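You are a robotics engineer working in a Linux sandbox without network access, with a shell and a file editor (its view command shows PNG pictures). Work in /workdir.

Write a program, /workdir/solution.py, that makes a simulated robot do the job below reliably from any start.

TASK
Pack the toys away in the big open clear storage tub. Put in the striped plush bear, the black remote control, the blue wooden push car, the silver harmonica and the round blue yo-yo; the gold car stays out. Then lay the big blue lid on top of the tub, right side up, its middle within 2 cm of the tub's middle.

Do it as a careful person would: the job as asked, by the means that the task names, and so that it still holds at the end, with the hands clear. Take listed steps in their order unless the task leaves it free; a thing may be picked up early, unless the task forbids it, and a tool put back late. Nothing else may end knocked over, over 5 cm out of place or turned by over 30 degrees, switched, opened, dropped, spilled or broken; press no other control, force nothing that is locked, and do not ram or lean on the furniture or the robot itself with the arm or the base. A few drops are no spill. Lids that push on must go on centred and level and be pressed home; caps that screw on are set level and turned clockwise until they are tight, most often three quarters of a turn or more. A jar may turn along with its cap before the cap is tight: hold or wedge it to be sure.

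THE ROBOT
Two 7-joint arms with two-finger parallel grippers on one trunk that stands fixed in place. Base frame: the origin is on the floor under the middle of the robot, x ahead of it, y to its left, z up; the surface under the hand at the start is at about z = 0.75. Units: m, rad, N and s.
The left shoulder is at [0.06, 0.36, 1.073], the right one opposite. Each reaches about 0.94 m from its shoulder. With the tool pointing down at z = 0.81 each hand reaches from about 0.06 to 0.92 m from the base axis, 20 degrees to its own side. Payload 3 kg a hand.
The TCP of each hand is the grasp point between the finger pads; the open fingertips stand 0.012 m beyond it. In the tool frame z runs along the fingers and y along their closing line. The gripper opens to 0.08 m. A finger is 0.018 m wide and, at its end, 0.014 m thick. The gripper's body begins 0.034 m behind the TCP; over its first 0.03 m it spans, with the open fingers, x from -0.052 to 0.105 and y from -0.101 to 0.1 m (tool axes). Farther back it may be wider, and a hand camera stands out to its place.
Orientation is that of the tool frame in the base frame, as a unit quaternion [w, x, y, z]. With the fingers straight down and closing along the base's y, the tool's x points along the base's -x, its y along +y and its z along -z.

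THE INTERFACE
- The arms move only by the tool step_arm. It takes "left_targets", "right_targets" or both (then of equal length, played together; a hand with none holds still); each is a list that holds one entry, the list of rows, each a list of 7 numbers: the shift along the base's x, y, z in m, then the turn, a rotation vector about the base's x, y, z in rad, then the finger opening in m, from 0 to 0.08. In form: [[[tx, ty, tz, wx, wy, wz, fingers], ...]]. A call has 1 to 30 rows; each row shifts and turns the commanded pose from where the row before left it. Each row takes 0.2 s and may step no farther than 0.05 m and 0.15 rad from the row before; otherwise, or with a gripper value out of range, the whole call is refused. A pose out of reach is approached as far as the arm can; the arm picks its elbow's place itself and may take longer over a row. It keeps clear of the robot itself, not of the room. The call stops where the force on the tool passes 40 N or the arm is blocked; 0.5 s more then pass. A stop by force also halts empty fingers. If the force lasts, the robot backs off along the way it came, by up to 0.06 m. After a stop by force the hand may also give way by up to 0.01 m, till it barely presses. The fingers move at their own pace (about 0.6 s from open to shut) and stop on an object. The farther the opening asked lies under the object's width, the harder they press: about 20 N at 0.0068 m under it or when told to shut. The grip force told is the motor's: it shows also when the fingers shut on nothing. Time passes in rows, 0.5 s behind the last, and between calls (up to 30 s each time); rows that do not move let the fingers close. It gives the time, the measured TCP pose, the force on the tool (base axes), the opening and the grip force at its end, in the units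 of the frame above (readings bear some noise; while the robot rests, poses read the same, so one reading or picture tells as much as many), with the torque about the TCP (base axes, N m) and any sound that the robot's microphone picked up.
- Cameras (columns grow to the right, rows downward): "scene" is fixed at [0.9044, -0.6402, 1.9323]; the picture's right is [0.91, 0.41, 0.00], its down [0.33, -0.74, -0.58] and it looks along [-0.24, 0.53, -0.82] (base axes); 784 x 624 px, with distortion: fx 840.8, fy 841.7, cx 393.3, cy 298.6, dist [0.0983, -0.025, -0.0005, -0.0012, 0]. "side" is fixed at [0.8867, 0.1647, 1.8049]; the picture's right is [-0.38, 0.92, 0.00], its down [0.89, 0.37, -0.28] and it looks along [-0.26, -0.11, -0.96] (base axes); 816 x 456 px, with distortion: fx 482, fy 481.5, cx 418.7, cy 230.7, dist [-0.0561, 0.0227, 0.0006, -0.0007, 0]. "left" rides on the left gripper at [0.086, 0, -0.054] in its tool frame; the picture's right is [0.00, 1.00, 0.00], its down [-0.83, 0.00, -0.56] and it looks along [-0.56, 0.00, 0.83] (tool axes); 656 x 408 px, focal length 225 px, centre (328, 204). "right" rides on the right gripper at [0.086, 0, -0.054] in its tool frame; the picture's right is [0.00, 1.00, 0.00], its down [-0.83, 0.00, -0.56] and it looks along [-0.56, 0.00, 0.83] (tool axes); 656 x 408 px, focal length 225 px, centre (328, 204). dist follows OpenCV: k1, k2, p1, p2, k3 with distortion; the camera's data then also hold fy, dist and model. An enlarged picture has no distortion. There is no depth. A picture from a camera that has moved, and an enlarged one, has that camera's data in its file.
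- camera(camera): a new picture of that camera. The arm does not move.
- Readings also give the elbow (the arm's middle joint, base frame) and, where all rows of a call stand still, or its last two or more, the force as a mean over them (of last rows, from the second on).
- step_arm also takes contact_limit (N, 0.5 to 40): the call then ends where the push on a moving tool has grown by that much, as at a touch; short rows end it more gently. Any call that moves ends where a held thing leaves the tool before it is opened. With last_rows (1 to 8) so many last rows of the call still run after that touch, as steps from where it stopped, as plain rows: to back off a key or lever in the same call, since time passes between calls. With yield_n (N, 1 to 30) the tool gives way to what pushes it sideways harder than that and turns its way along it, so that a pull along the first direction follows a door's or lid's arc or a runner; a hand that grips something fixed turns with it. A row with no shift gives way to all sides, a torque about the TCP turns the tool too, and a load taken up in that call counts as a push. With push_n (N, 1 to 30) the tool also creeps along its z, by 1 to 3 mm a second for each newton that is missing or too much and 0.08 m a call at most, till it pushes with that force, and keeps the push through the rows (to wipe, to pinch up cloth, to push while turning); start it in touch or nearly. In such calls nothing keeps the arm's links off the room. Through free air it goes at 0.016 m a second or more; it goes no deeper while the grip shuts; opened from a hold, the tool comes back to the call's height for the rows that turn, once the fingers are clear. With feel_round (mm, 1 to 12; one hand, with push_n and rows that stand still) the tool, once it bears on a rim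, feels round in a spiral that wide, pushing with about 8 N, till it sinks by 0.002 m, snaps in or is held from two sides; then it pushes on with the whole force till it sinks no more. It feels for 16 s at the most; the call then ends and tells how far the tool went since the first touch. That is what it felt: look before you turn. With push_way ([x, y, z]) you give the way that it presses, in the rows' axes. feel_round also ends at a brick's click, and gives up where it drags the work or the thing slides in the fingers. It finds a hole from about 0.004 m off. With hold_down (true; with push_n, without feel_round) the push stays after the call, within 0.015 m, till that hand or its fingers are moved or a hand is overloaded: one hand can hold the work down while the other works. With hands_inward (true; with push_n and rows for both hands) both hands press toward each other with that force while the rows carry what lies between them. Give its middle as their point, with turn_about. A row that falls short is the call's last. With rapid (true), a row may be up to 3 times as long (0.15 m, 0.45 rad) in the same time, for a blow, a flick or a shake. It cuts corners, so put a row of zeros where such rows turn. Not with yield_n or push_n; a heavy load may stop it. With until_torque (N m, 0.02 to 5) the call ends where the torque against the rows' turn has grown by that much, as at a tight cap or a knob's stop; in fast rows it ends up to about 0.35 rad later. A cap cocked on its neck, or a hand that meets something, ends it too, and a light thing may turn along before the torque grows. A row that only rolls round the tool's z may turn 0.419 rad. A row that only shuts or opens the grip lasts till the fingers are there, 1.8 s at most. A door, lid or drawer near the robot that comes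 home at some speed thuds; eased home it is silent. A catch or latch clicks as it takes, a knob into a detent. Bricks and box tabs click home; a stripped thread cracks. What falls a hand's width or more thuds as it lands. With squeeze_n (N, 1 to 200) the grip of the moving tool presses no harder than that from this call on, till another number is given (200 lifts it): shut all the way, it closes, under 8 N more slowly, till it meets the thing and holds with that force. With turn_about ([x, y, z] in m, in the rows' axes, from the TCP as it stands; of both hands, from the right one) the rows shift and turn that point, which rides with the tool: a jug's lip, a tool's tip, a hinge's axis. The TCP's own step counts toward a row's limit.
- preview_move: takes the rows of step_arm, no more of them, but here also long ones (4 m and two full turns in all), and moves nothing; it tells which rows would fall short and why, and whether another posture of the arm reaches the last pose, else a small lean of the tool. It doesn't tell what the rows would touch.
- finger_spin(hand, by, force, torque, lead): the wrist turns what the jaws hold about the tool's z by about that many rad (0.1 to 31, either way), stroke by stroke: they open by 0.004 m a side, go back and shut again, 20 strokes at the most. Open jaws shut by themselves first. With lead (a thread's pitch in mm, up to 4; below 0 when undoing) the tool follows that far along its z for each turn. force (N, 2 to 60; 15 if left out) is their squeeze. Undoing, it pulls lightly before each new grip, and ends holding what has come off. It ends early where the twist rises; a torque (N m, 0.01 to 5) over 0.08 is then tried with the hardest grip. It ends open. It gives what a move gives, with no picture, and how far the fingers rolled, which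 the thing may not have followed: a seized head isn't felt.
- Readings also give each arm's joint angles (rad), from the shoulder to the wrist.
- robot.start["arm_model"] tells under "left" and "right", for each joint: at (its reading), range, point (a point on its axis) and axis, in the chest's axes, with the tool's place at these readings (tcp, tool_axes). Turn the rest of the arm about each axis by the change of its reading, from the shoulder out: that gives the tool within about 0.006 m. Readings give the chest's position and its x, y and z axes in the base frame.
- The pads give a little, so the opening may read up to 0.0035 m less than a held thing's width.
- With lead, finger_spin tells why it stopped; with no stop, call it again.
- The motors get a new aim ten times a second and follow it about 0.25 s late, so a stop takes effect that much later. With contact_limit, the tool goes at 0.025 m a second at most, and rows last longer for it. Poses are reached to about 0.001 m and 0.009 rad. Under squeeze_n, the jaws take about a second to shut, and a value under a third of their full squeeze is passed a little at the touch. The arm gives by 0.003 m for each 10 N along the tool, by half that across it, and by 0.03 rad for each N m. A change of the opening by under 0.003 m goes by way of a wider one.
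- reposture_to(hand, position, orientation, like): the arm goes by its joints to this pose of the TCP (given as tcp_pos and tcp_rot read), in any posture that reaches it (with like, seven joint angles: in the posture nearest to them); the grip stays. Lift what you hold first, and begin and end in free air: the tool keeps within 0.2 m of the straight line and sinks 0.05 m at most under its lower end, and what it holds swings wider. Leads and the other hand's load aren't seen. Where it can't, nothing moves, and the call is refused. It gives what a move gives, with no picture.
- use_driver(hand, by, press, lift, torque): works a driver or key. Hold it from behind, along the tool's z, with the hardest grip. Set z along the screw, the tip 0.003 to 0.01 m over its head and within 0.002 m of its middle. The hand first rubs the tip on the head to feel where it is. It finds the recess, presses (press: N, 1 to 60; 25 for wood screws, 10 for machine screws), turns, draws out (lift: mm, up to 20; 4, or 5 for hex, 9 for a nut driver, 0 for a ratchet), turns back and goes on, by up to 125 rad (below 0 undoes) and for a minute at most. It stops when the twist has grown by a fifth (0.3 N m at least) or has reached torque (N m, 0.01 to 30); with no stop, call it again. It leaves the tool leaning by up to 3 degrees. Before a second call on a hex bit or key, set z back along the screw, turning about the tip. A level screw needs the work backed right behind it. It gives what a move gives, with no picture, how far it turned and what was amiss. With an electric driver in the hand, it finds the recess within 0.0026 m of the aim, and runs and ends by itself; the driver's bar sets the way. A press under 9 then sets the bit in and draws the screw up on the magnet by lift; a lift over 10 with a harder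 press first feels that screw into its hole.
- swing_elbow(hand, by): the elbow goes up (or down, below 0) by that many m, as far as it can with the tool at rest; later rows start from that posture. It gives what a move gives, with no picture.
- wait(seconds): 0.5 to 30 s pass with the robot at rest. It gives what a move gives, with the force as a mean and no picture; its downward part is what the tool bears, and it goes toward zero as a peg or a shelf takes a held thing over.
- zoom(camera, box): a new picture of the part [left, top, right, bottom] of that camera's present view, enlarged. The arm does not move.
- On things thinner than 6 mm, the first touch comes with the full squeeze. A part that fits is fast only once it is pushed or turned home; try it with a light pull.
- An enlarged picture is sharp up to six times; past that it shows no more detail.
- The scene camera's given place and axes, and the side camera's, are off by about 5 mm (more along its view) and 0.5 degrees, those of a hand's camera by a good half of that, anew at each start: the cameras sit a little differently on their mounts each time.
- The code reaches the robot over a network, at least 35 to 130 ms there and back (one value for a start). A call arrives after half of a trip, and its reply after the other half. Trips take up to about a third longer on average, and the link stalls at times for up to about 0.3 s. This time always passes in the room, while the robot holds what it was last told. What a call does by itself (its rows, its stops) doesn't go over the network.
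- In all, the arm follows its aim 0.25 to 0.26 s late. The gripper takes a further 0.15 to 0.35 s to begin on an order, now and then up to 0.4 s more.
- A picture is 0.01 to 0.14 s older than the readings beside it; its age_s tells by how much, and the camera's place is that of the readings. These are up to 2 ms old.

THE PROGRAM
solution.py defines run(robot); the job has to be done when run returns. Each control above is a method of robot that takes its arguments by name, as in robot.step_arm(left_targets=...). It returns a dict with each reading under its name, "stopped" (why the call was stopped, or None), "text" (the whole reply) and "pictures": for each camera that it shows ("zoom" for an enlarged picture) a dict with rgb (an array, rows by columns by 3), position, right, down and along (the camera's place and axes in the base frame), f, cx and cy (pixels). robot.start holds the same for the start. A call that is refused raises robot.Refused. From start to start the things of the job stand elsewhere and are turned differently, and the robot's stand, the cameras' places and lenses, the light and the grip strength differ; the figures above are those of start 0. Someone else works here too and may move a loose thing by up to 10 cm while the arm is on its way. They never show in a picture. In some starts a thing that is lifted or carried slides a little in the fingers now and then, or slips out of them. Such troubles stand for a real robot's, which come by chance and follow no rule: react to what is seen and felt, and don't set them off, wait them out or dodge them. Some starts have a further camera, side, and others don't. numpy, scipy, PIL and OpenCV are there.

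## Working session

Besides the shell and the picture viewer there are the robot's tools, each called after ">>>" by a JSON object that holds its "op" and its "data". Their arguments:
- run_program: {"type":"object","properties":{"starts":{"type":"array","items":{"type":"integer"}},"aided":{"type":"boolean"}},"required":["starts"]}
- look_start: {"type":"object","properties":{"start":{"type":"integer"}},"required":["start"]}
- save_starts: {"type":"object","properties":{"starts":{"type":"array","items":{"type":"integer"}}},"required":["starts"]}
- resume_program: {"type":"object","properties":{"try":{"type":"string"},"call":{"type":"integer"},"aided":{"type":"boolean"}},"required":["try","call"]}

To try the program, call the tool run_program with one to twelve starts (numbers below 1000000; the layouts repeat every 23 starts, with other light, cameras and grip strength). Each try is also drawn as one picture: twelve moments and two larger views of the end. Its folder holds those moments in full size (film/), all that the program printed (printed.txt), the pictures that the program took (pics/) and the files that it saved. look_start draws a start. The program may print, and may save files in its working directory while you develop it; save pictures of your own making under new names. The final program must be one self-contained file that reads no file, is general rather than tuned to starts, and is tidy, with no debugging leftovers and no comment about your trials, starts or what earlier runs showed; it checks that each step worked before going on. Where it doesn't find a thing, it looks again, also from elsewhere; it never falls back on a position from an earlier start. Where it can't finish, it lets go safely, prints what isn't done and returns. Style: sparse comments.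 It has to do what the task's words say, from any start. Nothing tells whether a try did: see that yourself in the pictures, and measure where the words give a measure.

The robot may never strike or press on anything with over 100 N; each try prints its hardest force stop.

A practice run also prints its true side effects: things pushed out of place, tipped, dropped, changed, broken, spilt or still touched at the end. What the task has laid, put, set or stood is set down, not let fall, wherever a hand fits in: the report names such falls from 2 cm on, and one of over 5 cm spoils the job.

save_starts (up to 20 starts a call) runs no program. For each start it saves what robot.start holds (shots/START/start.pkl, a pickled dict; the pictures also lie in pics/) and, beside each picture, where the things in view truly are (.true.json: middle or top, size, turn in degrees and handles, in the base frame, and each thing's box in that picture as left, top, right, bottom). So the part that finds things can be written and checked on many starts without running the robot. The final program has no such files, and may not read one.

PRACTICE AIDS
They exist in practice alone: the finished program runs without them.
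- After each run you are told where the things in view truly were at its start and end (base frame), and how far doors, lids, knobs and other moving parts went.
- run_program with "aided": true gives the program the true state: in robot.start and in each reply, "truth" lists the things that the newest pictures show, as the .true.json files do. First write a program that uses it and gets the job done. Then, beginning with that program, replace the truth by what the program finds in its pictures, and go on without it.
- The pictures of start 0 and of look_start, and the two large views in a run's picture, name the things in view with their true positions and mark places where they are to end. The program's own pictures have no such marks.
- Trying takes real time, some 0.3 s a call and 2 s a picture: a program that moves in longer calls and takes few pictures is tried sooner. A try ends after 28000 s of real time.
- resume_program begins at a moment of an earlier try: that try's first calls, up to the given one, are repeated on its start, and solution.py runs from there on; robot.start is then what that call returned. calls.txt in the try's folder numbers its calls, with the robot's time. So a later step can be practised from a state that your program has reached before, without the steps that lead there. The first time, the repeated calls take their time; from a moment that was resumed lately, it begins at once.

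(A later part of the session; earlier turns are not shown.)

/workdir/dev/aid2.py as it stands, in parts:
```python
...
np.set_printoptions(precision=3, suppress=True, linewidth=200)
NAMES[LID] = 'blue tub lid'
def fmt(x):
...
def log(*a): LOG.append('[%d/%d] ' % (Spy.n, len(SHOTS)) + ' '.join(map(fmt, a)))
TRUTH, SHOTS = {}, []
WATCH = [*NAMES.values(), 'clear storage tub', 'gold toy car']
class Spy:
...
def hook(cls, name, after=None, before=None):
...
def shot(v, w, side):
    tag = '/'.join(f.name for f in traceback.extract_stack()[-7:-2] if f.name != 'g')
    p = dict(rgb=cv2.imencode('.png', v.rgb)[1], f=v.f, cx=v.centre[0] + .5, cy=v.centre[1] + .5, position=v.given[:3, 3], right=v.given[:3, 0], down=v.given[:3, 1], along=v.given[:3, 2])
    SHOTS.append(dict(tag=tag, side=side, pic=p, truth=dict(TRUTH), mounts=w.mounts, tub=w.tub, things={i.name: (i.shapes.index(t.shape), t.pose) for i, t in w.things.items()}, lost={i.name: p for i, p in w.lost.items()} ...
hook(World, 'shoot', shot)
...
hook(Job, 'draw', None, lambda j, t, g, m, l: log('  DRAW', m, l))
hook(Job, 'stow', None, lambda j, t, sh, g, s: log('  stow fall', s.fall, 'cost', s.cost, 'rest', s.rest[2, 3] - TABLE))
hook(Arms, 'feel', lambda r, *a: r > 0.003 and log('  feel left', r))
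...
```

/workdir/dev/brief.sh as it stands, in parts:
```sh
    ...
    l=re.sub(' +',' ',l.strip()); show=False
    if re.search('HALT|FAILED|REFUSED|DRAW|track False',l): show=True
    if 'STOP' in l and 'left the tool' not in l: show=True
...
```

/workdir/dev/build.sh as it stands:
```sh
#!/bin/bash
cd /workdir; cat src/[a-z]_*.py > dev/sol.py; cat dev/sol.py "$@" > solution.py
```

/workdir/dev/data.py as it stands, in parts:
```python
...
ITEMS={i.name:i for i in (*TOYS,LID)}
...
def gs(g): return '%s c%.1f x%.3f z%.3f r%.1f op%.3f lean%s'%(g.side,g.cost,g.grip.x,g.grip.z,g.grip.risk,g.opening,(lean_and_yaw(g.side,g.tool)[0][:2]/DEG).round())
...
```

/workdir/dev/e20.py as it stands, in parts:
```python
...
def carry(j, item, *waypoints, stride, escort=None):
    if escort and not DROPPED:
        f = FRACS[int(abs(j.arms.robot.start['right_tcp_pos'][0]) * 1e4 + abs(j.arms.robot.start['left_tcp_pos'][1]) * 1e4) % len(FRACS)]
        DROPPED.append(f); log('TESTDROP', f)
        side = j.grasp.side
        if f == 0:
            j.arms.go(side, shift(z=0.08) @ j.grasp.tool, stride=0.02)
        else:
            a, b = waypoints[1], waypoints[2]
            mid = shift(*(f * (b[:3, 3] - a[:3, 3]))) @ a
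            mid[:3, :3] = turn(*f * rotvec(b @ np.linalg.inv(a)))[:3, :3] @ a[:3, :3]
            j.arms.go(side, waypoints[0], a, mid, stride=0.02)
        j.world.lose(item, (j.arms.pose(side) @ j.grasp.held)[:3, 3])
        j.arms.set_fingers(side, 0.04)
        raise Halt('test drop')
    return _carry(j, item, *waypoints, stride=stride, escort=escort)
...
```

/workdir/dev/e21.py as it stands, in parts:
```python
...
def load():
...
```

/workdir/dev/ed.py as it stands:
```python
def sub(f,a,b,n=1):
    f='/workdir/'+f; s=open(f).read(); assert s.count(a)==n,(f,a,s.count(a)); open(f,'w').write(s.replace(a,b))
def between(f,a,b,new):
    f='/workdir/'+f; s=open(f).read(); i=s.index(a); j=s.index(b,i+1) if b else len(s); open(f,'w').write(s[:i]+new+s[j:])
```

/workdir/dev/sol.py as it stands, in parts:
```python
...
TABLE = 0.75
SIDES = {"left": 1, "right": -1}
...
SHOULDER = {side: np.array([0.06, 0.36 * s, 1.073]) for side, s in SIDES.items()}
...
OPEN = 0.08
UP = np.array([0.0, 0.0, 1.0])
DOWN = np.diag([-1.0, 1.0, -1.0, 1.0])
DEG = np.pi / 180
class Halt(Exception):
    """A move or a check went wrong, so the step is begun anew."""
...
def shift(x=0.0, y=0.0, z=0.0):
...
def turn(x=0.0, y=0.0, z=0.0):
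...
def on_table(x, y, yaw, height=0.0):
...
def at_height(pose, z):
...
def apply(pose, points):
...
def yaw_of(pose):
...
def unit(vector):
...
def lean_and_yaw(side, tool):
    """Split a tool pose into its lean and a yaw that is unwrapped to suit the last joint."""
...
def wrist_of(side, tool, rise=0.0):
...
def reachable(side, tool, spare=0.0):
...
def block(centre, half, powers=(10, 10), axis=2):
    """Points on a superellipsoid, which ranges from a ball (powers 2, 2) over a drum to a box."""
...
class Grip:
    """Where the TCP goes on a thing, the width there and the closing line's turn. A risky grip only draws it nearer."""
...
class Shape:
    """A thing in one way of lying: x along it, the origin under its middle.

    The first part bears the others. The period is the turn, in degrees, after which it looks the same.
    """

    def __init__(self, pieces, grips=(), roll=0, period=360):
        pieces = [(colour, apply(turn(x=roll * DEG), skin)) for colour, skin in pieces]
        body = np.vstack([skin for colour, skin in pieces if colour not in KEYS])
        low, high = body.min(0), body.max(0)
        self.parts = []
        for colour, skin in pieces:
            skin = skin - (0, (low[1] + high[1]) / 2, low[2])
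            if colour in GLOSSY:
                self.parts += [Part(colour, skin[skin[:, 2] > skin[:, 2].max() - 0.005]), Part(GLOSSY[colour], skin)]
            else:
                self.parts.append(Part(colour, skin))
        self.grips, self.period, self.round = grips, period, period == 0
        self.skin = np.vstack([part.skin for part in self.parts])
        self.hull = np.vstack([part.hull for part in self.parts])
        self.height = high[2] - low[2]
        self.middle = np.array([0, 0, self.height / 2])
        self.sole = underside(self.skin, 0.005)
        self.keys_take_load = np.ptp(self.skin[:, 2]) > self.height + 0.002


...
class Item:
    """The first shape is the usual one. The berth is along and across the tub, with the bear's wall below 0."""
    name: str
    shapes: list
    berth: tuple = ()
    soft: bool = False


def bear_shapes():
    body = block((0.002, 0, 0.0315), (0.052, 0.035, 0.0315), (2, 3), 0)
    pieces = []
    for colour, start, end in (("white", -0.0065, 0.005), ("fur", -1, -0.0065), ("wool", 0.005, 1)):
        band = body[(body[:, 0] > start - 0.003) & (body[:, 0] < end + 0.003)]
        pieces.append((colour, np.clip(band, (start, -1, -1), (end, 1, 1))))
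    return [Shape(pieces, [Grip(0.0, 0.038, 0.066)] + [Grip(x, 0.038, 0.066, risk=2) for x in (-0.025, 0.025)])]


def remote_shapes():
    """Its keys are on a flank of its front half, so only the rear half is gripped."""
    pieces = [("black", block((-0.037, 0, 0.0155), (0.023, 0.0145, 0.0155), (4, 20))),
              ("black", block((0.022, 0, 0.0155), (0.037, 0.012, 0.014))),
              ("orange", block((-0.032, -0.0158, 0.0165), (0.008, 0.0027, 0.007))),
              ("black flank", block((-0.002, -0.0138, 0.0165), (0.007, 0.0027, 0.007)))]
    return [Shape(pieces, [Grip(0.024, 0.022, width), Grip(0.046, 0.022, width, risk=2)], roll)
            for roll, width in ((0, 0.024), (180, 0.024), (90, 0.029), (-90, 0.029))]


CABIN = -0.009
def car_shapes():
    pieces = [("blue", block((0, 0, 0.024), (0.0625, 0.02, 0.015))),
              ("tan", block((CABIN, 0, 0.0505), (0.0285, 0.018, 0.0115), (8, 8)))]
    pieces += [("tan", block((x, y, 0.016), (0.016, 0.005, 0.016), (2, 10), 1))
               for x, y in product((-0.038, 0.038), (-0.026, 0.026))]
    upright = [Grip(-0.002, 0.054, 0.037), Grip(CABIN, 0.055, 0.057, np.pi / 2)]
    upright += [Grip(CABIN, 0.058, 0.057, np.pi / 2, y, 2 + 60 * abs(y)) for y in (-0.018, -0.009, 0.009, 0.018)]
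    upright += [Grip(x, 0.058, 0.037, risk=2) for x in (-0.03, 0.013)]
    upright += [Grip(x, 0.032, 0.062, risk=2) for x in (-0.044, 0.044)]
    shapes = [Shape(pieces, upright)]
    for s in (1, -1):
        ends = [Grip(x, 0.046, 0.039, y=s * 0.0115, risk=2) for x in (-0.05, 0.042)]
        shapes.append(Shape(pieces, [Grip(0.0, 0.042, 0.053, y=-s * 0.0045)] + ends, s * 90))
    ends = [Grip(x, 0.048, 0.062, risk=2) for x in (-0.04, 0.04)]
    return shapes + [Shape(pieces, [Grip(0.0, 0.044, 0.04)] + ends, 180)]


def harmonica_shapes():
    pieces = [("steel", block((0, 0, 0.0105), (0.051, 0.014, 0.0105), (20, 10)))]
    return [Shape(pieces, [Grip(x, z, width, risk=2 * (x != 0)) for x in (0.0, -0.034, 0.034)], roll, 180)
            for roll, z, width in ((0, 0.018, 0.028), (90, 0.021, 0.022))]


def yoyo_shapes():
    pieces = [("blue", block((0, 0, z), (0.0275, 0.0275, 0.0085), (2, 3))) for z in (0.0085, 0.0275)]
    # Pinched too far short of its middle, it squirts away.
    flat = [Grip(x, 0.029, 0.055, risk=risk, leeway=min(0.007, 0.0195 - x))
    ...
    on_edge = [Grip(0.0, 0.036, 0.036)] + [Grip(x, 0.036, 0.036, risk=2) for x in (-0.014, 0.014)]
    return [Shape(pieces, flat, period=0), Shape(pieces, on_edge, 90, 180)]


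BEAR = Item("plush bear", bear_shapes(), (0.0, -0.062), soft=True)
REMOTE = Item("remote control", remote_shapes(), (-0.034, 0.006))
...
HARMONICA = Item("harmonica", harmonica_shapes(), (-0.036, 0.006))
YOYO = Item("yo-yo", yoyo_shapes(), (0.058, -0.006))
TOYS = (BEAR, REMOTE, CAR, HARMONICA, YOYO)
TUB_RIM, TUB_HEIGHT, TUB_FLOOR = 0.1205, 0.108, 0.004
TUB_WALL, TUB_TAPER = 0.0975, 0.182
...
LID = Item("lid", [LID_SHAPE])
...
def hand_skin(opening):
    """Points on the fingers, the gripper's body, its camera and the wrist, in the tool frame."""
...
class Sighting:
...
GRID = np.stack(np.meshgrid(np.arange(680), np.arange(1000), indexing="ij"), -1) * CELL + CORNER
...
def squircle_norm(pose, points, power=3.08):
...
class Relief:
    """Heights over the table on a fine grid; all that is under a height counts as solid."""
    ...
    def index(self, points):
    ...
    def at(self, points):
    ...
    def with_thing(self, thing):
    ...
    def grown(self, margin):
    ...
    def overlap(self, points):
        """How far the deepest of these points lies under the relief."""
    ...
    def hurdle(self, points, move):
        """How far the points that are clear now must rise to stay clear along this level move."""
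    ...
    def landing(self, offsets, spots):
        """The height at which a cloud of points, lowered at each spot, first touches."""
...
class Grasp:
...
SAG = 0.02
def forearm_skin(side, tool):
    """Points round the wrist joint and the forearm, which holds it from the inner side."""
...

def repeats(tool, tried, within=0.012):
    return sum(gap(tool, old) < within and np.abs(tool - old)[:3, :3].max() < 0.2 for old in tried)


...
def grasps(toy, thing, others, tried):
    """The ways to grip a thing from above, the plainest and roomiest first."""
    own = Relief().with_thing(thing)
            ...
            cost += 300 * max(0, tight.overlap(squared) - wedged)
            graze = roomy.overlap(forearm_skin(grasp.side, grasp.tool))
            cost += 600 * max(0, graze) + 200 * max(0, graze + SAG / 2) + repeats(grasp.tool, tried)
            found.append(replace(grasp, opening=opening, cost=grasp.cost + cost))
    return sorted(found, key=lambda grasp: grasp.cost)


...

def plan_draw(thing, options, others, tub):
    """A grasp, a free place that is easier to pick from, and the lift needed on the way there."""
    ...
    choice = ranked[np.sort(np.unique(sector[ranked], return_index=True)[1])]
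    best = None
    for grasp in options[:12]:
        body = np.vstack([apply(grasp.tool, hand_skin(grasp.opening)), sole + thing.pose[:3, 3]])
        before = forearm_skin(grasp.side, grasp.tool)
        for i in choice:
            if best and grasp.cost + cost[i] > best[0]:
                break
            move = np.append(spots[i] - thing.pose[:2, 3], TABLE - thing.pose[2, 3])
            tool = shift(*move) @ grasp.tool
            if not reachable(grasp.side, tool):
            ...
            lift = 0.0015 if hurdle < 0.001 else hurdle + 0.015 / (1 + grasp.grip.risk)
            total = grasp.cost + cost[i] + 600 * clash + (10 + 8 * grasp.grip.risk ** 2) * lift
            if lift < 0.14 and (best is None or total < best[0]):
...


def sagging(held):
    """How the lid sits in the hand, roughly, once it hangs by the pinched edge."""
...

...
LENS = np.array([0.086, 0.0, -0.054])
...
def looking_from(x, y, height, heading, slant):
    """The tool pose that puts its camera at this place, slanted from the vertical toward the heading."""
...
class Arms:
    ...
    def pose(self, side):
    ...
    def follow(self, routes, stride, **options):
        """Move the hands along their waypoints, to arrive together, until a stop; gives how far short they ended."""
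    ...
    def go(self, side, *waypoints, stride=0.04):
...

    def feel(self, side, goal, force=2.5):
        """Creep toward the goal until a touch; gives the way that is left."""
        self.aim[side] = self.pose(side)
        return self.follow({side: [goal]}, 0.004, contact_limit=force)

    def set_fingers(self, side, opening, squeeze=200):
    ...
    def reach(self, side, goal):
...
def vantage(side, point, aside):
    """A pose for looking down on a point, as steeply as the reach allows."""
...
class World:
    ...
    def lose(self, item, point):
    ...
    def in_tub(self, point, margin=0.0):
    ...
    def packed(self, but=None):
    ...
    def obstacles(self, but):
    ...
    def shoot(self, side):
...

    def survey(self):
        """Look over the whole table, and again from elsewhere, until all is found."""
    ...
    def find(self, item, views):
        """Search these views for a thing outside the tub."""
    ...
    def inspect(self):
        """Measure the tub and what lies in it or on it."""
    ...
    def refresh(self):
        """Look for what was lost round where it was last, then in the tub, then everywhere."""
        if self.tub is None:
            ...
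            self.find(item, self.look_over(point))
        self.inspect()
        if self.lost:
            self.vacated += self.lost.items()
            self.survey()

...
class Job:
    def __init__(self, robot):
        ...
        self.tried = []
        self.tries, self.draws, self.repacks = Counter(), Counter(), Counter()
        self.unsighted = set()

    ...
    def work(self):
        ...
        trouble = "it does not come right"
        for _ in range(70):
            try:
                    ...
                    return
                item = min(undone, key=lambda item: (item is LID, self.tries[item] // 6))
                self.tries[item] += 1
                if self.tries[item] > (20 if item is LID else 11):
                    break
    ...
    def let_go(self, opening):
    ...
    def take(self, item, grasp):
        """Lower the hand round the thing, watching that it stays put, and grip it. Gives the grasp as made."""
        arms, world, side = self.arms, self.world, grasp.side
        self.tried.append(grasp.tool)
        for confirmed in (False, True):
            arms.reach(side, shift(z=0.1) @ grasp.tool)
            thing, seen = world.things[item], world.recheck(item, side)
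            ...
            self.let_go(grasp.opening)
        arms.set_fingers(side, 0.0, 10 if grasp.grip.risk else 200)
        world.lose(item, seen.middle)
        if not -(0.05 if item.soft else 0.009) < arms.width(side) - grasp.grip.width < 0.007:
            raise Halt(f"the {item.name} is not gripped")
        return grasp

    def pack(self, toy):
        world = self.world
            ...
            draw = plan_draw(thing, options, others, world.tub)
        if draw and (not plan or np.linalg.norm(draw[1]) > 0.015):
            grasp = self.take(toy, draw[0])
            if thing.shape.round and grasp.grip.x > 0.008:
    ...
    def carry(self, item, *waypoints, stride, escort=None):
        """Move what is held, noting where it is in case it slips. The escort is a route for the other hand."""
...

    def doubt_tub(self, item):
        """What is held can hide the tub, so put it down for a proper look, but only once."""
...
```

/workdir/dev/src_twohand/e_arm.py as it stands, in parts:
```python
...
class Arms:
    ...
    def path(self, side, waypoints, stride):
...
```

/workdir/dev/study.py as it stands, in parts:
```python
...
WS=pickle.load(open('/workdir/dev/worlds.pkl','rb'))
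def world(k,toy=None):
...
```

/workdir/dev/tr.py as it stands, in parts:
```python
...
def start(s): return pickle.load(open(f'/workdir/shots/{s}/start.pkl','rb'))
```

```bash
cd /workdir
python3 - <<'E'
import sys; sys.path.insert(0,'dev')
from ed import *
sub('src/b_models.py','''    The first part bears the others. The period is the turn, in degrees, after which it looks the same.
    """

    def __init__(self, pieces, grips=(), roll=0, period=360):''','''    The first part bears the others. Perches are places along x where a fingertip may bear on it.
    The period is the turn, in degrees, after which it looks the same.
    """

    def __init__(self, pieces, grips=(), perches=(0.0,), roll=0, period=360):''')
sub('src/b_models.py','self.grips, self.period, self.round = grips, period, period == 0','self.grips, self.perches, self.period, self.round = grips, perches, period, period == 0')
sub('src/b_models.py','''    """The first shape is the usual one. The berth is along and across the tub, with the bear's wall below 0."""
    name: str
    shapes: list
    berth: tuple = ()
    soft: bool = False
''','''    """The first shape is the usual one. The berth is along and across the tub, with the bear's wall below 0.

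    The lead is how far ahead of its middle a fingertip can drag it without its tipping or rolling.
    """
    name: str
    shapes: list
    berth: tuple = ()
    soft: bool = False
    lead: float = np.inf
''')
sub('src/b_models.py','''    return [Shape(pieces, [Grip(0.0, 0.038, 0.066)] + [Grip(x, 0.038, 0.066, risk=2) for x in (-0.025, 0.025)])]''',
'''    grips = [Grip(x, 0.038, 0.066, risk=2 * (x != 0)) for x in (0.0, -0.025, 0.025)]
    return [Shape(pieces, grips, (-0.04, 0.04))]''')
between('src/b_models.py','''    """Its keys are on a flank of its front half''','    pieces = [("black", block((-0.037','''    """Its keys are on one face of its front half, and no finger may come on that face or its opposite."""
''')
between('src/b_models.py','    return [Shape(pieces, [Grip(0.024, 0.022, width)','\n\nCABIN','''    rear = [Grip(0.024, 0.022, 0.024), Grip(0.046, 0.022, 0.024, risk=2)]
    past_keys = [replace(grip, width=0.029) for grip in rear] + [Grip(-0.037, 0.022, 0.031, risk=3)]
    return ([Shape(pieces, rear, (0.0, -0.024, 0.024, -0.044, 0.046), roll) for roll in (0, 180)]
            + [Shape(pieces, past_keys, (0.03, 0.048), roll) for roll in (90, -90)])
''')
sub('src/b_models.py','shapes = [Shape(pieces, upright)]','shapes = [Shape(pieces, upright, (CABIN, -0.05, 0.045))]')
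sub('src/b_models.py','+ ends, s * 90))','+ ends, roll=s * 90))')
sub('src/b_models.py','+ ends, 180)]','+ ends, roll=180)]')
sub('src/b_models.py','''    return [Shape(pieces, [Grip(x, z, width, risk=2 * (x != 0)) for x in (0.0, -0.034, 0.034)], roll, 180)
''','''    perches = (0.0, -0.022, 0.022, -0.042, 0.042)
    return [Shape(pieces, [Grip(x, z, width, risk=2 * (x != 0)) for x in (0.0, -0.034, 0.034)], perches, roll, 180)
''')
sub('src/b_models.py','return [Shape(pieces, flat, period=0), Shape(pieces, on_edge, 90, 180)]','return [Shape(pieces, flat, (0.0, 0.008, 0.014, 0.019), period=0), Shape(pieces, on_edge, roll=90, period=180)]')
sub('src/b_models.py','(0.0, -0.062), soft=True)','(0.0, -0.062), soft=True, lead=-0.03)')
sub('src/b_models.py','(0.058, -0.006))','(0.058, -0.006), lead=0.005)')

between('src/c_plan.py','def plan_draw(','    best = None\n    for grasp in options[:12]','''def clearings(thing, others, tub):
    """Moves of all directions and lengths to free places that are easy to pick from, with their costs, the best first."""
    sole = apply(thing.pose, thing.shape.sole) - thing.pose[:3, 3]
    spots = GRID[::5, ::5].reshape(-1, 2)
    way = np.linalg.norm(spots - thing.pose[:2, 3], axis=1)
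    spots, way = spots[way < 0.3], way[way < 0.3]
    cost = 4 * way + 1000 * others.grown(0.012).landing(sole, spots) + 30 * others.grown(0.034).landing(sole, spots)
    cost += 30 * np.maximum(0, 0.245 - squircle_norm(tub, spots)) + 100 * (spots[:, 0] < 0.42)
    stretch = {side: np.linalg.norm(spots - SHOULDER[side][:2], axis=1) for side in SIDES}
    packers = [side for side in SIDES if np.linalg.norm(tub[:2, 3] - SHOULDER[side][:2]) < 0.78] or SIDES
    cost += 40 * np.maximum(0, np.min([stretch[side] for side in packers], 0) - 0.775)
    ranked = np.argsort(cost)[:np.count_nonzero(cost < 8)]
    sector = np.arctan2(*(spots - thing.pose[:2, 3]).T) // (15 * DEG) + 100 * np.digitize(way, (0.02, 0.05, 0.09, 0.15))
    choice = ranked[np.sort(np.unique(sector[ranked], return_index=True)[1])]
    return [(np.append(spots[i], TABLE) - thing.pose[:3, 3], cost[i]) for i in choice]


def plan_draw(thing, options, others, tub):
    """A grasp, a move to a clearing, and the lift needed on the way there."""
    near, moves = others.grown(0.012), clearings(thing, others, tub)
''')
sub('src/c_plan.py','''        body = np.vstack([apply(grasp.tool, hand_skin(grasp.opening)), sole + thing.pose[:3, 3]])
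        before = forearm_skin(grasp.side, grasp.tool)
        for i in choice:
            if best and grasp.cost + cost[i] > best[0]:
                break
            move = np.append(spots[i] - thing.pose[:2, 3], TABLE - thing.pose[2, 3])
''','''        body = np.vstack([apply(grasp.tool, hand_skin(grasp.opening)), apply(thing.pose, thing.shape.sole)])
        before = forearm_skin(grasp.side, grasp.tool)
        for move, cost in moves:
            if best and grasp.cost + cost > best[0]:
                break
''')
sub('src/c_plan.py','total = grasp.cost + cost[i] + 600','total = grasp.cost + cost + 600')
sub('src/c_plan.py','''def sagging(held):''','''# The fingertips come and go this far along the tool, which takes them under the tub's overhang.
PORCH = shift(z=-0.03)


def unsheltered(tub, points):
    """Those points that are not in the nook under the tub's overhang."""
    height, norm = points[:, 2] - TABLE, squircle_norm(tub, points[:, :2])
    return points[(height > 0.08) | (norm < TUB_WALL + 0.004 + TUB_TAPER * height) | (norm > TUB_RIM + 0.01)]


def presses(toy, thing, others, tub, tried):
    """The ways for the shut fingertips to bear on a thing, the plainest and roomiest first."""
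    shape, own = thing.shape, Relief().with_thing(thing)
    tight, roomy = others.grown(0.003), others.grown(0.012)
    found = []
    for x, yaw, pitch in product(shape.perches, np.arange(0, 360, 10) * DEG, (0, 15, -15, 30, -30, 42, -42, 52, -52)):
        spot = apply(thing.pose @ turn(z=yaw * shape.round), (x, 0, shape.height))
        attitude = turn(y=pitch * DEG) @ DOWN @ shift(0.009 * np.sign(pitch), 0, -0.012)
        tool = on_table(*spot[:2], yaw_of(thing.pose) + yaw, own.at(spot)) @ attitude
        sides, hand = [side for side in SIDES if reachable(side, tool)], apply(tool, hand_skin(0.0))
        if not sides or own.overlap(hand) > (0.02 if toy.soft else 0.005):
            continue
        cost = 4 + abs(pitch) / 16 + 1.5 * abs(x) / shape.hull[:, 0].max() + 2 * repeats(tool, tried)
        cost += 600 * max(0, tight.overlap(np.vstack([unsheltered(tub, hand), apply(tool @ PORCH, hand_skin(0.0))])) + 0.002)
        cost += min(1, 100 * max(0, roomy.overlap(hand) + 0.003))
        for side in sides:
            grip = Grip(x, shape.height, 0.0)
            found.append(Grasp(side, tool, np.linalg.inv(tool) @ thing.pose, grip, 0.0, cost + graze_cost(side, tool, roomy)))
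    return sorted(found, key=lambda press: press.cost)


def plan_drag(toy, thing, others, tub, tried):
    """For a thing that there is no room to grip: a press on it, and a level move that slides it to a clearing."""
    tight, roomy = others.grown(0.003), others.grown(0.012)
    sole, grip = apply(thing.pose, thing.shape.sole), thing.shape.grips[0]
    picker = apply(thing.pose @ shift(grip.x, grip.y, grip.z) @ DOWN, hand_skin(OPEN))
    moves = [(move * (1, 1, 0), cost + 40 * max(0, roomy.overlap(picker + move)))
             for move, cost in clearings(thing, others, tub)
             if np.linalg.norm(move[:2]) > 0.03 and tight.hurdle(sole, move) < 0.001]
    best = None
    for press in presses(toy, thing, others, tub, tried)[:80]:
        hand, offset = apply(press.tool, hand_skin(0.0)), apply(press.tool, (0, 0, 0.004)) - thing.middle
        for move, cost in moves:
            tool, total = shift(*move) @ press.tool, press.cost + cost
            if best and total > best[0] or offset @ unit(move) > toy.lead or not reachable(press.side, tool):
                continue
            total += 600 * max(0, tight.hurdle(hand, move), tight.overlap(hand + move)) + graze_cost(press.side, tool, roomy)
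            if best is None or total < best[0]:
                best = (total, replace(press, cost=total - cost), move)
    return best and best[1:]


def sagging(held):''')
sub('src/c_plan.py','''def repeats(''','''def graze_cost(side, tool, relief):
    graze = relief.overlap(forearm_skin(side, tool))
    return 600 * max(0, graze) + 200 * max(0, graze + SAG / 2)


def repeats(''')
sub('src/c_plan.py','''            graze = roomy.overlap(forearm_skin(grasp.side, grasp.tool))
            cost += 600 * max(0, graze) + 200 * max(0, graze + SAG / 2) + repeats(grasp.tool, tried)
''','''            cost += graze_cost(grasp.side, grasp.tool, roomy) + repeats(grasp.tool, tried)
''')
E
cat src/[a-z]_*.py > dev/sol.py
cat > dev/t_drag.py <<'E'
from study import *
R=[r for f in (0,1) for r in pickle.load(open(f'/workdir/dev/study{f}.pkl','rb')) if r['cost']>6]
R.sort(key=lambda r:(r['toy'],r['k']))
R.insert(0,dict(k=1,toy='harmonica',pose=on_table(.66,.079,88*DEG),norm=.132,reach=.66))
for r in R[int(sys.argv[1])::2]:
    toy=ITEMS[r['toy']]; w=world(r['k'],toy); th=Sighting(w.things[toy].shape,r['pose']); o=w.obstacles(toy)
    G=grasps(toy,th,o,[]); t=time.time(); d=plan_drag(toy,th,o,w.tub,[])
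    print(r['k'],r['toy'],th.pose[:2,3],'n%.3f r%.3f'%(r['norm'],r['reach']),'grip %.1f'%(G[0].cost if G else 999),'|',d and (gs(d[0]),d[1][:2]),'%.1fs'%(time.time()-t),flush=True)
E
cd dev; export OMP_NUM_THREADS=1 OPENBLAS_NUM_THREADS=1; (python3 t_drag.py 0 > /tmp/s0.txt 2>&1 &  python3 t_drag.py 1 > /tmp/s1.txt 2>&1; wait); sort -k2,2 -k1,1n /tmp/s0.txt /tmp/s1.txt | sed 's/ z0.0.. r0.0 op0.000//;s/array//;s/  */ /g'
```

```text
1 harmonica [0.66 0.079] n0.132 r0.660 grip 52.2 | ('right c6.9 x0.000 lean[16. 25.]', ([ 0.06 , -0.139])) 1.6s
2 harmonica [0.621 0.051] n0.135 r0.640 grip 37.2 | ('right c6.6 x-0.042 lean[ 8. 13.]', ([ 0.109, -0.041])) 1.7s
3 harmonica [ 0.801 -0.178] n0.457 r0.763 grip 7.6 | ('right c4.0 x0.000 lean[ 0. -0.]', ([-0.021, -0.022])) 0.9s
3 harmonica [ 0.818 -0.156] n0.450 r0.785 grip 12.4 | ('right c4.0 x0.000 lean[ 0. -0.]', ([-0.038, 0.016])) 0.8s
5 harmonica [0.898 0.091] n0.389 r0.880 grip 221.8 | ('left c6.5 x0.022 lean[ 7. -29.]', ([-0.148, -0.101])) 0.3s
7 harmonica [0.858 0.078] n0.293 r0.846 grip 21.8 | ('left c6.5 x-0.022 lean[-14. -26.]', ([-0.068, 0.022])) 0.7s
9 harmonica [0.847 0.031] n0.396 r0.853 grip 7.1 | ('left c5.9 x0.000 lean[-16. -25.]', ([-0.077, 0.019])) 0.5s
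10 harmonica [0.881 0.011] n0.387 r0.892 grip 22.3 | ('left c6.6 x0.000 lean[-11. -41.]', ([-0.111, -0.061])) 0.4s
10 harmonica [0.922 0.079] n0.379 r0.906 grip 999.0 | ('left c7.9 x-0.042 lean[-30. -30.]', ([-0.122, 0.071])) 0.3s
11 harmonica [ 0.856 -0.049] n0.350 r0.855 grip 14.4 | ('right c6.1 x0.022 lean[ -2. -15.]', ([-0.146, 0.059])) 0.5s
11 harmonica [ 0.881 -0.046] n0.373 r0.879 grip 25.5 | ('left c7.1 x0.042 lean[-18. -24.]', ([-0.121, 0.006])) 0.4s
11 harmonica [0.778 0.032] n0.286 r0.790 grip 10.6 | ('left c4.6 x0.022 lean[ 0. -0.]', ([-0.028, -0.052])) 1.0s
15 harmonica [0.67 0.125] n0.159 r0.654 grip 37.2 | ('left c5.3 x0.000 lean[10. 11.]', ([ 0.09 , -0.035])) 2.0s
18 harmonica [ 0.871 -0.035] n0.425 r0.874 grip 21.1 | ('right c6.2 x-0.042 lean[ -3. -15.]', ([-0.111, 0.005])) 0.4s
18 harmonica [ 0.881 -0.04 ] n0.436 r0.881 grip 27.1 | ('right c7.2 x0.000 lean[-11. -51.]', ([-0.121, -0. ])) 0.3s
21 harmonica [ 0.586 -0.021] n0.170 r0.625 grip 37.2 | ('right c5.2 x-0.042 lean[ 0. -0.]', ([ 0.034, -0.069])) 2.0s
2 plush bear [ 0.587 -0.065] n0.186 r0.604 grip 6.4 | ('left c5.1 x0.040 lean[ 0. -0.]', ([ 0.083, -0.035])) 1.0s
13 push car [0.934 0.132] n0.374 r0.904 grip 10.1 | ('left c6.8 x-0.009 lean[-24. -35.]', ([-0.134, 0.028])) 0.2s
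15 push car [0.977 0.164] n0.450 r0.938 grip 999.0 | None 0.1s
1 remote control [ 0.863 -0.107] n0.368 r0.842 grip 28.5 | ('right c5.9 x0.000 lean[ 6. -14.]', ([-0.073, 0.007])) 0.5s
4 remote control [0.777 0.005] n0.328 r0.800 grip 14.6 | ('left c4.0 x0.000 lean[ 0. -0.]', ([-0.057, -0.055])) 1.1s
6 remote control [ 0.787 -0.168] n0.459 r0.752 grip 10.7 | ('right c4.0 x0.000 lean[ 0. -0.]', ([-0.057, -0.002])) 1.1s
6 remote control [ 0.799 -0.206] n0.495 r0.755 grip 19.2 | ('right c4.0 x0.000 lean[ 0. -0.]', ([-0.089, -0.014])) 1.0s
14 remote control [ 0.716 -0.035] n0.295 r0.732 grip 14.3 | ('left c4.0 x0.000 lean[ 0. -0.]', ([-0.006, -0.035])) 1.6s
14 remote control [ 0.741 -0.001] n0.284 r0.770 grip 12.9 | ('right c4.0 x0.000 lean[ 0. -0.]', ([-0.021, -0.089])) 1.5s
17 remote control [ 0.785 -0.228] n0.377 r0.737 grip 12.3 | ('right c4.0 x0.000 lean[ 0. -0.]', ([-0.055, -0.002])) 1.1s
21 remote control [ 0.788 -0.15 ] n0.359 r0.757 grip 11.2 | ('right c4.0 x0.000 lean[ 0. -0.]', ([-0.058, 0. ])) 1.1s
1 yo-yo [0.935 0.115] n0.402 r0.909 grip 10.0 | ('left c8.5 x0.014 lean[-17. -38.]', ([-0.135, -0.245])) 0.2s
1 yo-yo [0.955 0.119] n0.422 r0.927 grip 999.0 | None 0.2s
3 yo-yo [0.917 0.112] n0.330 r0.892 grip 7.3 | ('left c6.6 x0.014 lean[-11. -28.]', ([-0.147, -0.162])) 0.3s
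3 yo-yo [0.945 0.056] n0.379 r0.936 grip 999.0 | None 0.2s
3 yo-yo [0.959 0.015] n0.414 r0.963 grip 999.0 | None 0.2s
7 yo-yo [0.912 0.064] n0.348 r0.902 grip 25.3 | ('left c24.5 x0.008 lean[-19. -38.]', ([-0.082, -0.024])) 0.2s
16 yo-yo [ 0.864 -0.028] n0.350 r0.870 grip 8.7 | ('right c5.9 x0.000 lean[ -3. -30.]', ([-0.094, -0.022])) 0.3s
16 yo-yo [ 0.867 -0.014] n0.348 r0.878 grip 6.1 | ('right c6.3 x0.008 lean[ -3. -30.]', ([-0.097, -0.036])) 0.4s
16 yo-yo [ 0.9 -0.037] n0.385 r0.900 grip 29.2 | ('right c8.5 x0.008 lean[ -5. -52.]', ([-0.04 , 0.077])) 0.2s
19 yo-yo [ 0.911 -0.037] n0.465 r0.911 grip 38.8 | ('right c14.1 x0.014 lean[ 21. -36.]', ([-0.051, 0.067])) 0.2s
19 yo-yo [0.918 0.045] n0.465 r0.914 grip 999.0 | ('left c8.3 x0.019 lean[ 9. -51.]', ([-0.068, 0.255])) 0.2s
21 yo-yo [ 0.917 -0.031] n0.367 r0.918 grip 999.0 | ('right c28.1 x0.019 lean[ 29. -43.]', ([-0.037, 0.081])) 0.2s
```

```bash
cd /workdir && python3 - <<'E'
import sys; sys.path.insert(0,'dev')
from ed import *
sub('src/g_job.py','''        self.tries, self.draws, self.repacks = Counter(), Counter(), Counter()
''','''        self.tries, self.misses, self.draws, self.repacks = Counter(), Counter(), Counter(), Counter()
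''')
sub('src/g_job.py','self.tries[item] // 6))','self.tries[item] // 8))')
sub('src/g_job.py','(20 if item is LID else 11)','(20 if item is LID else 15)')
sub('src/g_job.py','for _ in range(70):','for _ in range(90):')
sub('src/g_job.py','''        self.tried.append(grasp.tool)
        for confirmed''','''        self.tried.append(grasp.tool)
        self.misses[item] += 1
        for confirmed''')
sub('src/g_job.py','''        arms.set_fingers(side, 0.0, 10 if grasp.grip.risk else 200)
''','''        arms.ease(side)
        arms.set_fingers(side, 0.0, 10 if grasp.grip.risk else 200)
''')
sub('src/g_job.py','''            raise Halt(f"the {item.name} is not gripped")
        return grasp
''','''            raise Halt(f"the {item.name} is not gripped")
        self.misses[item] = 0
        return grasp
''')
between('src/g_job.py','''        if draw and (not plan or np.linalg.norm(draw[1]) > 0.015):''','''            grasp = self.take(toy, draw[0])''','''        if draw and plan and np.linalg.norm(draw[1]) < 0.015:
            draw = None
        awkward = (draw or plan)[0].cost + 2 * self.misses[toy] if draw or plan else np.inf
        drag = awkward > 6 and toy not in world.packed() and plan_drag(toy, thing, others, world.tub, self.tried)
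        if drag and drag[0].cost < awkward:
            self.drag(toy, *drag)
        elif draw:
''')
sub('src/g_job.py','''    def doubt_tub(self, item):''','''    def drag(self, toy, press, move):
        """Slide a toy clear with the shut fingertips bearing lightly on it."""
        arms, side = self.arms, press.side
        self.tried.append(press.tool)
        self.misses[toy] = 0
        hover, over = shift(z=0.11) @ press.tool, shift(z=0.008) @ press.tool
        arms.reach(side, hover)
        self.grasp = press
        self.world.lose(toy, (press.tool @ press.held)[:3, 3] + move / 2)
        arms.set_fingers(side, 0.0, 10)
        arms.go(side, at_height(over @ PORCH, hover[2, 3]), shift(z=0.04) @ over @ PORCH, stride=0.02)
        left = arms.feel(side, shift(z=-0.015) @ press.tool, 2, via=[over @ PORCH, over])
        if 0.004 < left < 0.04:
            arms.follow({side: [shift(*move) @ arms.aim[side]]}, 0.004, push_n=4, push_way=[0, 0, -1])
        arms.back_off(side, PORCH)
        self.let_go(0.0)

    def doubt_tub(self, item):''')
sub('src/e_arm.py','''    def feel(self, side, goal, force=2.5):
        """Creep toward the goal until a touch; gives the way that is left."""
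        self.aim[side] = self.pose(side)
        return self.follow({side: [goal]}, 0.004, contact_limit=force)
''','''    def feel(self, side, goal, force=2.5, via=()):
        """Creep toward the goal until a touch; gives the way that is left."""
        self.aim[side] = self.pose(side)
        return self.follow({side: [*via, goal]}, 0.004, contact_limit=force)

    def ease(self, side):
        """Take the load off fingertips that bear on something, since they may snag there as they shut."""
        if self.reading[f"{side}_contact_force"][2] > 1.5:
            self.follow({side: [shift(z=0.0018) @ self.aim[side]]}, 0.004)

    def back_off(self, side, step):
        self.aim[side] = self.pose(side)
        self.follow({side: [shift(z=0.004) @ self.aim[side] @ step]}, 0.01)
''')
E
sed -n '/def pack/,/def carry/p' src/g_job.py; cat src/[a-z]_*.py > dev/sol.py
cd dev; python3 - <<'E'
from lib import *
for p in ((.66,.08),(.72,.1),(.78,.15),(.8,.2),(.8,0.0),(.55,.45),(.3,.15),(.55,-.08)):
    for a in (-.06,.06):
        T=vantage('left',np.r_[p,TABLE],a); print(p,apply(T,LENS),end=' ')
    print()
E
```

```text
    def pack(self, toy):
        world = self.world
        thing = world.things[toy]
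        self.repacks[toy] += toy in world.packed()
        others = world.obstacles(toy)
        options = grasps(toy, thing, others, self.tried)
        plan = plan_stow(toy, thing, options, Packer(world.tub, world.packed(toy)))
        draw = None
        if not plan or self.draws[toy] < 2 and (plan[0].cost > 3 or plan[1].cost > 0.045 or plan[1].fall > 0.018):
            draw = plan_draw(thing, options, others, world.tub)
        if draw and plan and np.linalg.norm(draw[1]) < 0.015:
            draw = None
        awkward = (draw or plan)[0].cost + 2 * self.misses[toy] if draw or plan else np.inf
        drag = awkward > 6 and toy not in world.packed() and plan_drag(toy, thing, others, world.tub, self.tried)
        if drag and drag[0].cost < awkward:
            self.drag(toy, *drag)
        elif draw:
            grasp = self.take(toy, draw[0])
            if thing.shape.round and grasp.grip.x > 0.008:
                self.deepen(toy, grasp)
            self.draw(toy, grasp, *draw[1:])
        elif plan:
            self.stow(toy, thing.shape, self.take(toy, plan[0]), plan[1])
        else:
            world.lose(toy, thing.middle)
            raise Halt(f"there is no way to grip the {toy.name}")

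    def carry(self, item, *waypoints, stride, escort=None):
(0.66, 0.08) [0.595 0.044 1.06 ] (0.66, 0.08) [0.646 0.153 1.06 ] 
(0.72, 0.1) [0.637 0.068 1.06 ] (0.72, 0.1) [0.681 0.18  1.06 ] 
(0.78, 0.15) [0.655 0.124 1.06 ] (0.78, 0.15) [0.688 0.239 1.06 ] 
(0.8, 0.2) [0.677 0.165 1.06 ] (0.8, 0.2) [0.702 0.282 1.06 ] 
(0.8, 0.0) [0.626 0.018 1.06 ] (0.8, 0.0) [0.678 0.126 1.06 ] 
(0.55, 0.45) [0.561 0.391 1.06 ] (0.55, 0.45) [0.539 0.509 1.06 ] 
(0.3, 0.15) [0.26  0.105 1.06 ] (0.3, 0.15) [0.34  0.195 1.06 ] 
(0.55, -0.08) [ 0.477 -0.096  1.06 ] (0.55, -0.08) [ 0.558 -0.006  1.06 ] 
```

```bash
cd /workdir && python3 - <<'E'
import sys; sys.path.insert(0,'dev')
from ed import *
sub('src/f_world.py','''    def survey(self):''','''    def look_behind_tub(self):
        """Views from beyond the tub, with the hand turned round, of the table that it otherwise hides."""
        side = "left" if self.tub[1, 3] > 0 else "right"
        views = []
        for bearing in (-55 * DEG, 0, 55 * DEG):
            x, y = place = self.tub[:2, 3] + 0.22 * np.array([np.cos(bearing), np.sin(bearing)])
            back = SHOULDER[side][:2] - place
            self.arms.reach(side, looking_from(x, y, 0.33, np.arctan2(back[1], back[0]), 20 * DEG))
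            views.append(self.shoot(side))
        return views

    def survey(self):''')
sub('src/f_world.py','''then in the tub, then everywhere."""''','''then in the tub and behind it, then everywhere."""''')
sub('src/f_world.py','''        self.inspect()
        if self.lost:''','''        self.inspect()
        for item in list(self.lost):
            self.find(item, self.look_behind_tub())
        if self.lost:''')
E
cat src/[a-z]_*.py > dev/sol.py
cd dev; python3 - <<'E'
from study import *
for k in range(23):
  for d in ((0,0),(.1,0),(.07,-.07),(0,.1),(-.1,0)):
    tub=shift(*d)@WS[k]['tub']; side="left" if tub[1,3]>0 else 'right'
    for b in (-55*DEG,0,55*DEG):
        x,y=place=tub[:2,3]+.22*np.array([np.cos(b),np.sin(b)]); back=SHOULDER[side][:2]-place
        T=looking_from(x,y,.33,np.arctan2(back[1],back[0]),20*DEG)
        if not reachable(side,T,.01): print(k,d,b,T[:3,3],np.linalg.norm(wrist_of(side,T)-SHOULDER[side]))
print(T[:3,3])
E
```

```text
[0.442 0.219 1.007]
```

```bash
cd /workdir && cat > dev/e25.py <<'E'


_pack = Job.pack
SAB = Counter()
def tubgap(tub, th):
    P = apply(th.pose, th.shape.skin)
    return (squircle_norm(tub, P[:, :2]) - 0.0995 - TUB_TAPER * (P[:, 2] - TABLE)).min()
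def no_tub(w, toy):
    r = w.clutter
    for i, t in w.things.items():
        if i is not toy and not w.in_tub(t.middle): r = r.with_thing(t)
    return r
def put_at(j, toy, g, pose, drop=0.0):
    g = j.take(toy, g); goal = shift(z=drop) @ pose @ np.linalg.inv(g.held); high = TABLE + 0.14 + g.grip.z
    j.carry(toy, at_height(g.tool, high), at_height(goal, high), shift(z=.04) @ goal, stride=0.03)
    j.arms.feel(g.side, goal); j.let_go(g.opening)
def carrier(opts, pose, near):
    for g in opts:
        tool = pose @ np.linalg.inv(g.held)
        if reachable(g.side, tool, .006) and reachable(g.side, shift(z=.15) @ tool, .003) and near.overlap(apply(tool, hand_skin(g.opening))) < 0 and near.overlap(forearm_skin(g.side, tool)) < -SAG: return g
def by_tub(j, toy, opts, rng):
    w = j.world; sh = w.things[toy].shape; rest = no_tub(w, toy).grown(.004); others = w.obstacles(toy); near = others.grown(.008)
    for _ in range(60):
        a = yaw_of(w.tub) + rng.integers(4) * np.pi / 2; n = np.array([np.cos(a), np.sin(a), 0]); t = np.cross(UP, n) * rng.choice([-1, 1])
        want = rng.uniform(.001, .012)
        pose = shift(*(.11 * n + rng.uniform(-.03, .03) * t)) @ on_table(*w.tub[:2, 3], a + np.pi / 2 + rng.integers(2) * np.pi + rng.normal() * .08)
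        while tubgap(w.tub, Sighting(sh, pose)) < want: pose = shift(*.001 * n) @ pose
        back = .16 * t + .085 * n if toy.soft else .125 * n
        if toy.soft: pose = shift(*pose[:3, 3] + .004 * n) @ turn(z=np.arctan2(back[1], back[0]) + rng.integers(2) * np.pi)
        if max(rest.overlap(apply(shift(*f * back) @ pose, sh.sole)) for f in (0, .33, .66, 1)) > 0.0005: continue
        g = carrier(opts, shift(*back) @ pose, near)
        if not g: continue
        for p in presses(toy, Sighting(sh, pose), others, w.tub, [])[:40]:
            tool = shift(*back) @ p.tool
            if p.cost < 10 and reachable(p.side, tool, .004) and (apply(p.tool, (0, 0, .004)) - pose[:3, 3]) @ unit(-back) < toy.lead and near.overlap(apply(tool, hand_skin(0.0))) < 0 and graze_cost(p.side, tool, near) == 0:
                log('TEST by tub', toy.name, pose[:2, 3], 'gap', want)
                put_at(j, toy, g, shift(*back) @ pose)
                j.drag(toy, replace(p, tool=tool), -back); j.tried.clear()
                w.lose(toy, w.tub[:3, 3] + .08 * n + (0, 0, .15) if rng.random() < .5 else pose[:3, 3] + .07 * n)
                return True
def on_clutter(j, toy, opts, rng):
    w = j.world; sh = w.things[toy].shape; near = w.obstacles(toy).grown(.004)
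    names = [n for n in ('clear pencil case', 'gold toy car', 'white battery tray', 'blue tub lid') if n in TRUTH]
    rng.shuffle(names)
    for name in names:
        c = np.array(TRUTH[name]['centre']); r = {'clear pencil case': (.03, .07), 'gold toy car': (.05, .09), 'white battery tray': (.03, .07), 'blue tub lid': (.1, .14)}[name]
        for _ in range(80):
            a = rng.uniform(0, 2 * np.pi); p = c[:2] + rng.uniform(*r) * np.array([np.cos(a), np.sin(a)])
            if name == 'clear pencil case': p = c[:2] + (-rng.uniform(.035, .07), rng.uniform(-.09, .09))
            if p[0] < .36: continue
            for drop in (.025, .04, .055):
                pose = on_table(*p, rng.uniform(0, 2 * np.pi))
                g = near.overlap(apply(shift(z=drop) @ pose, sh.sole)) < .02 and carrier(opts, shift(z=drop + .015) @ pose, near)
                if g:
                    log('TEST on', name, toy.name, p, drop); put_at(j, toy, g, pose, drop); j.tried.clear(); return True
def pack(j, toy):
    w = j.world
    if SAB[toy] < 2 and toy not in w.packed():
        rng = np.random.default_rng(int(abs(j.arms.robot.start['right_tcp_pos'][0]) * 1e4) + int(j.arms.robot.start['pictures']['left']['rgb'][:20].sum()) + TOYS.index(toy) + 7 * SAB[toy])
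        opts = [g for g in grasps(toy, w.things[toy], w.obstacles(toy), []) if not g.grip.risk and g.cost < 4.5][:40]
        if opts:
            SAB[toy] += 1
            if MODE(j, toy, opts, rng):
                SAB[toy] = 2; j.tries[toy] = j.draws[toy] = 0
                log('TESTED', toy.name); return
    _pack(j, toy)
Job.pack = pack
def state():
    return [(n[-8:], TRUTH[n]['centre']) for n in ('clear storage tub', 'clear pencil case', 'clear pencil case lid', 'gold toy car', 'white battery tray') if n in TRUTH]
_undone = Job.undone
Job.undone = lambda j: [i for i in _undone(j) if i is not LID]
WATCH[-2:-2] = ['clear pencil case', 'clear pencil case lid', 'white battery tray']
E
python3 - <<'E'
import sys; sys.path.insert(0,'dev')
from ed import *
sub('dev/aid2.py',"hook(Job, 'stow'","""hook(Job, 'drag', None, lambda j, t, g, m: log('DRAG', t.name, g.side, 'cost', g.cost, 'x', g.grip.x, 'at', g.tool[:3, 3], 'lean', (lean_and_yaw(g.side, g.tool)[0][:2] / DEG).round(), m))
hook(Job, 'stow'""")
sub('dev/brief.sh','DRAW|track','DRAW|DRAG|TEST|track')
E
echo "MODE = by_tub" > dev/m_tub.py; echo "MODE = on_clutter" > dev/m_cl.py
dev/build.sh dev/truthpose.py dev/aid2.py dev/e25.py dev/m_tub.py; python3 -c "import solution"
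```

```text
(no output)
```

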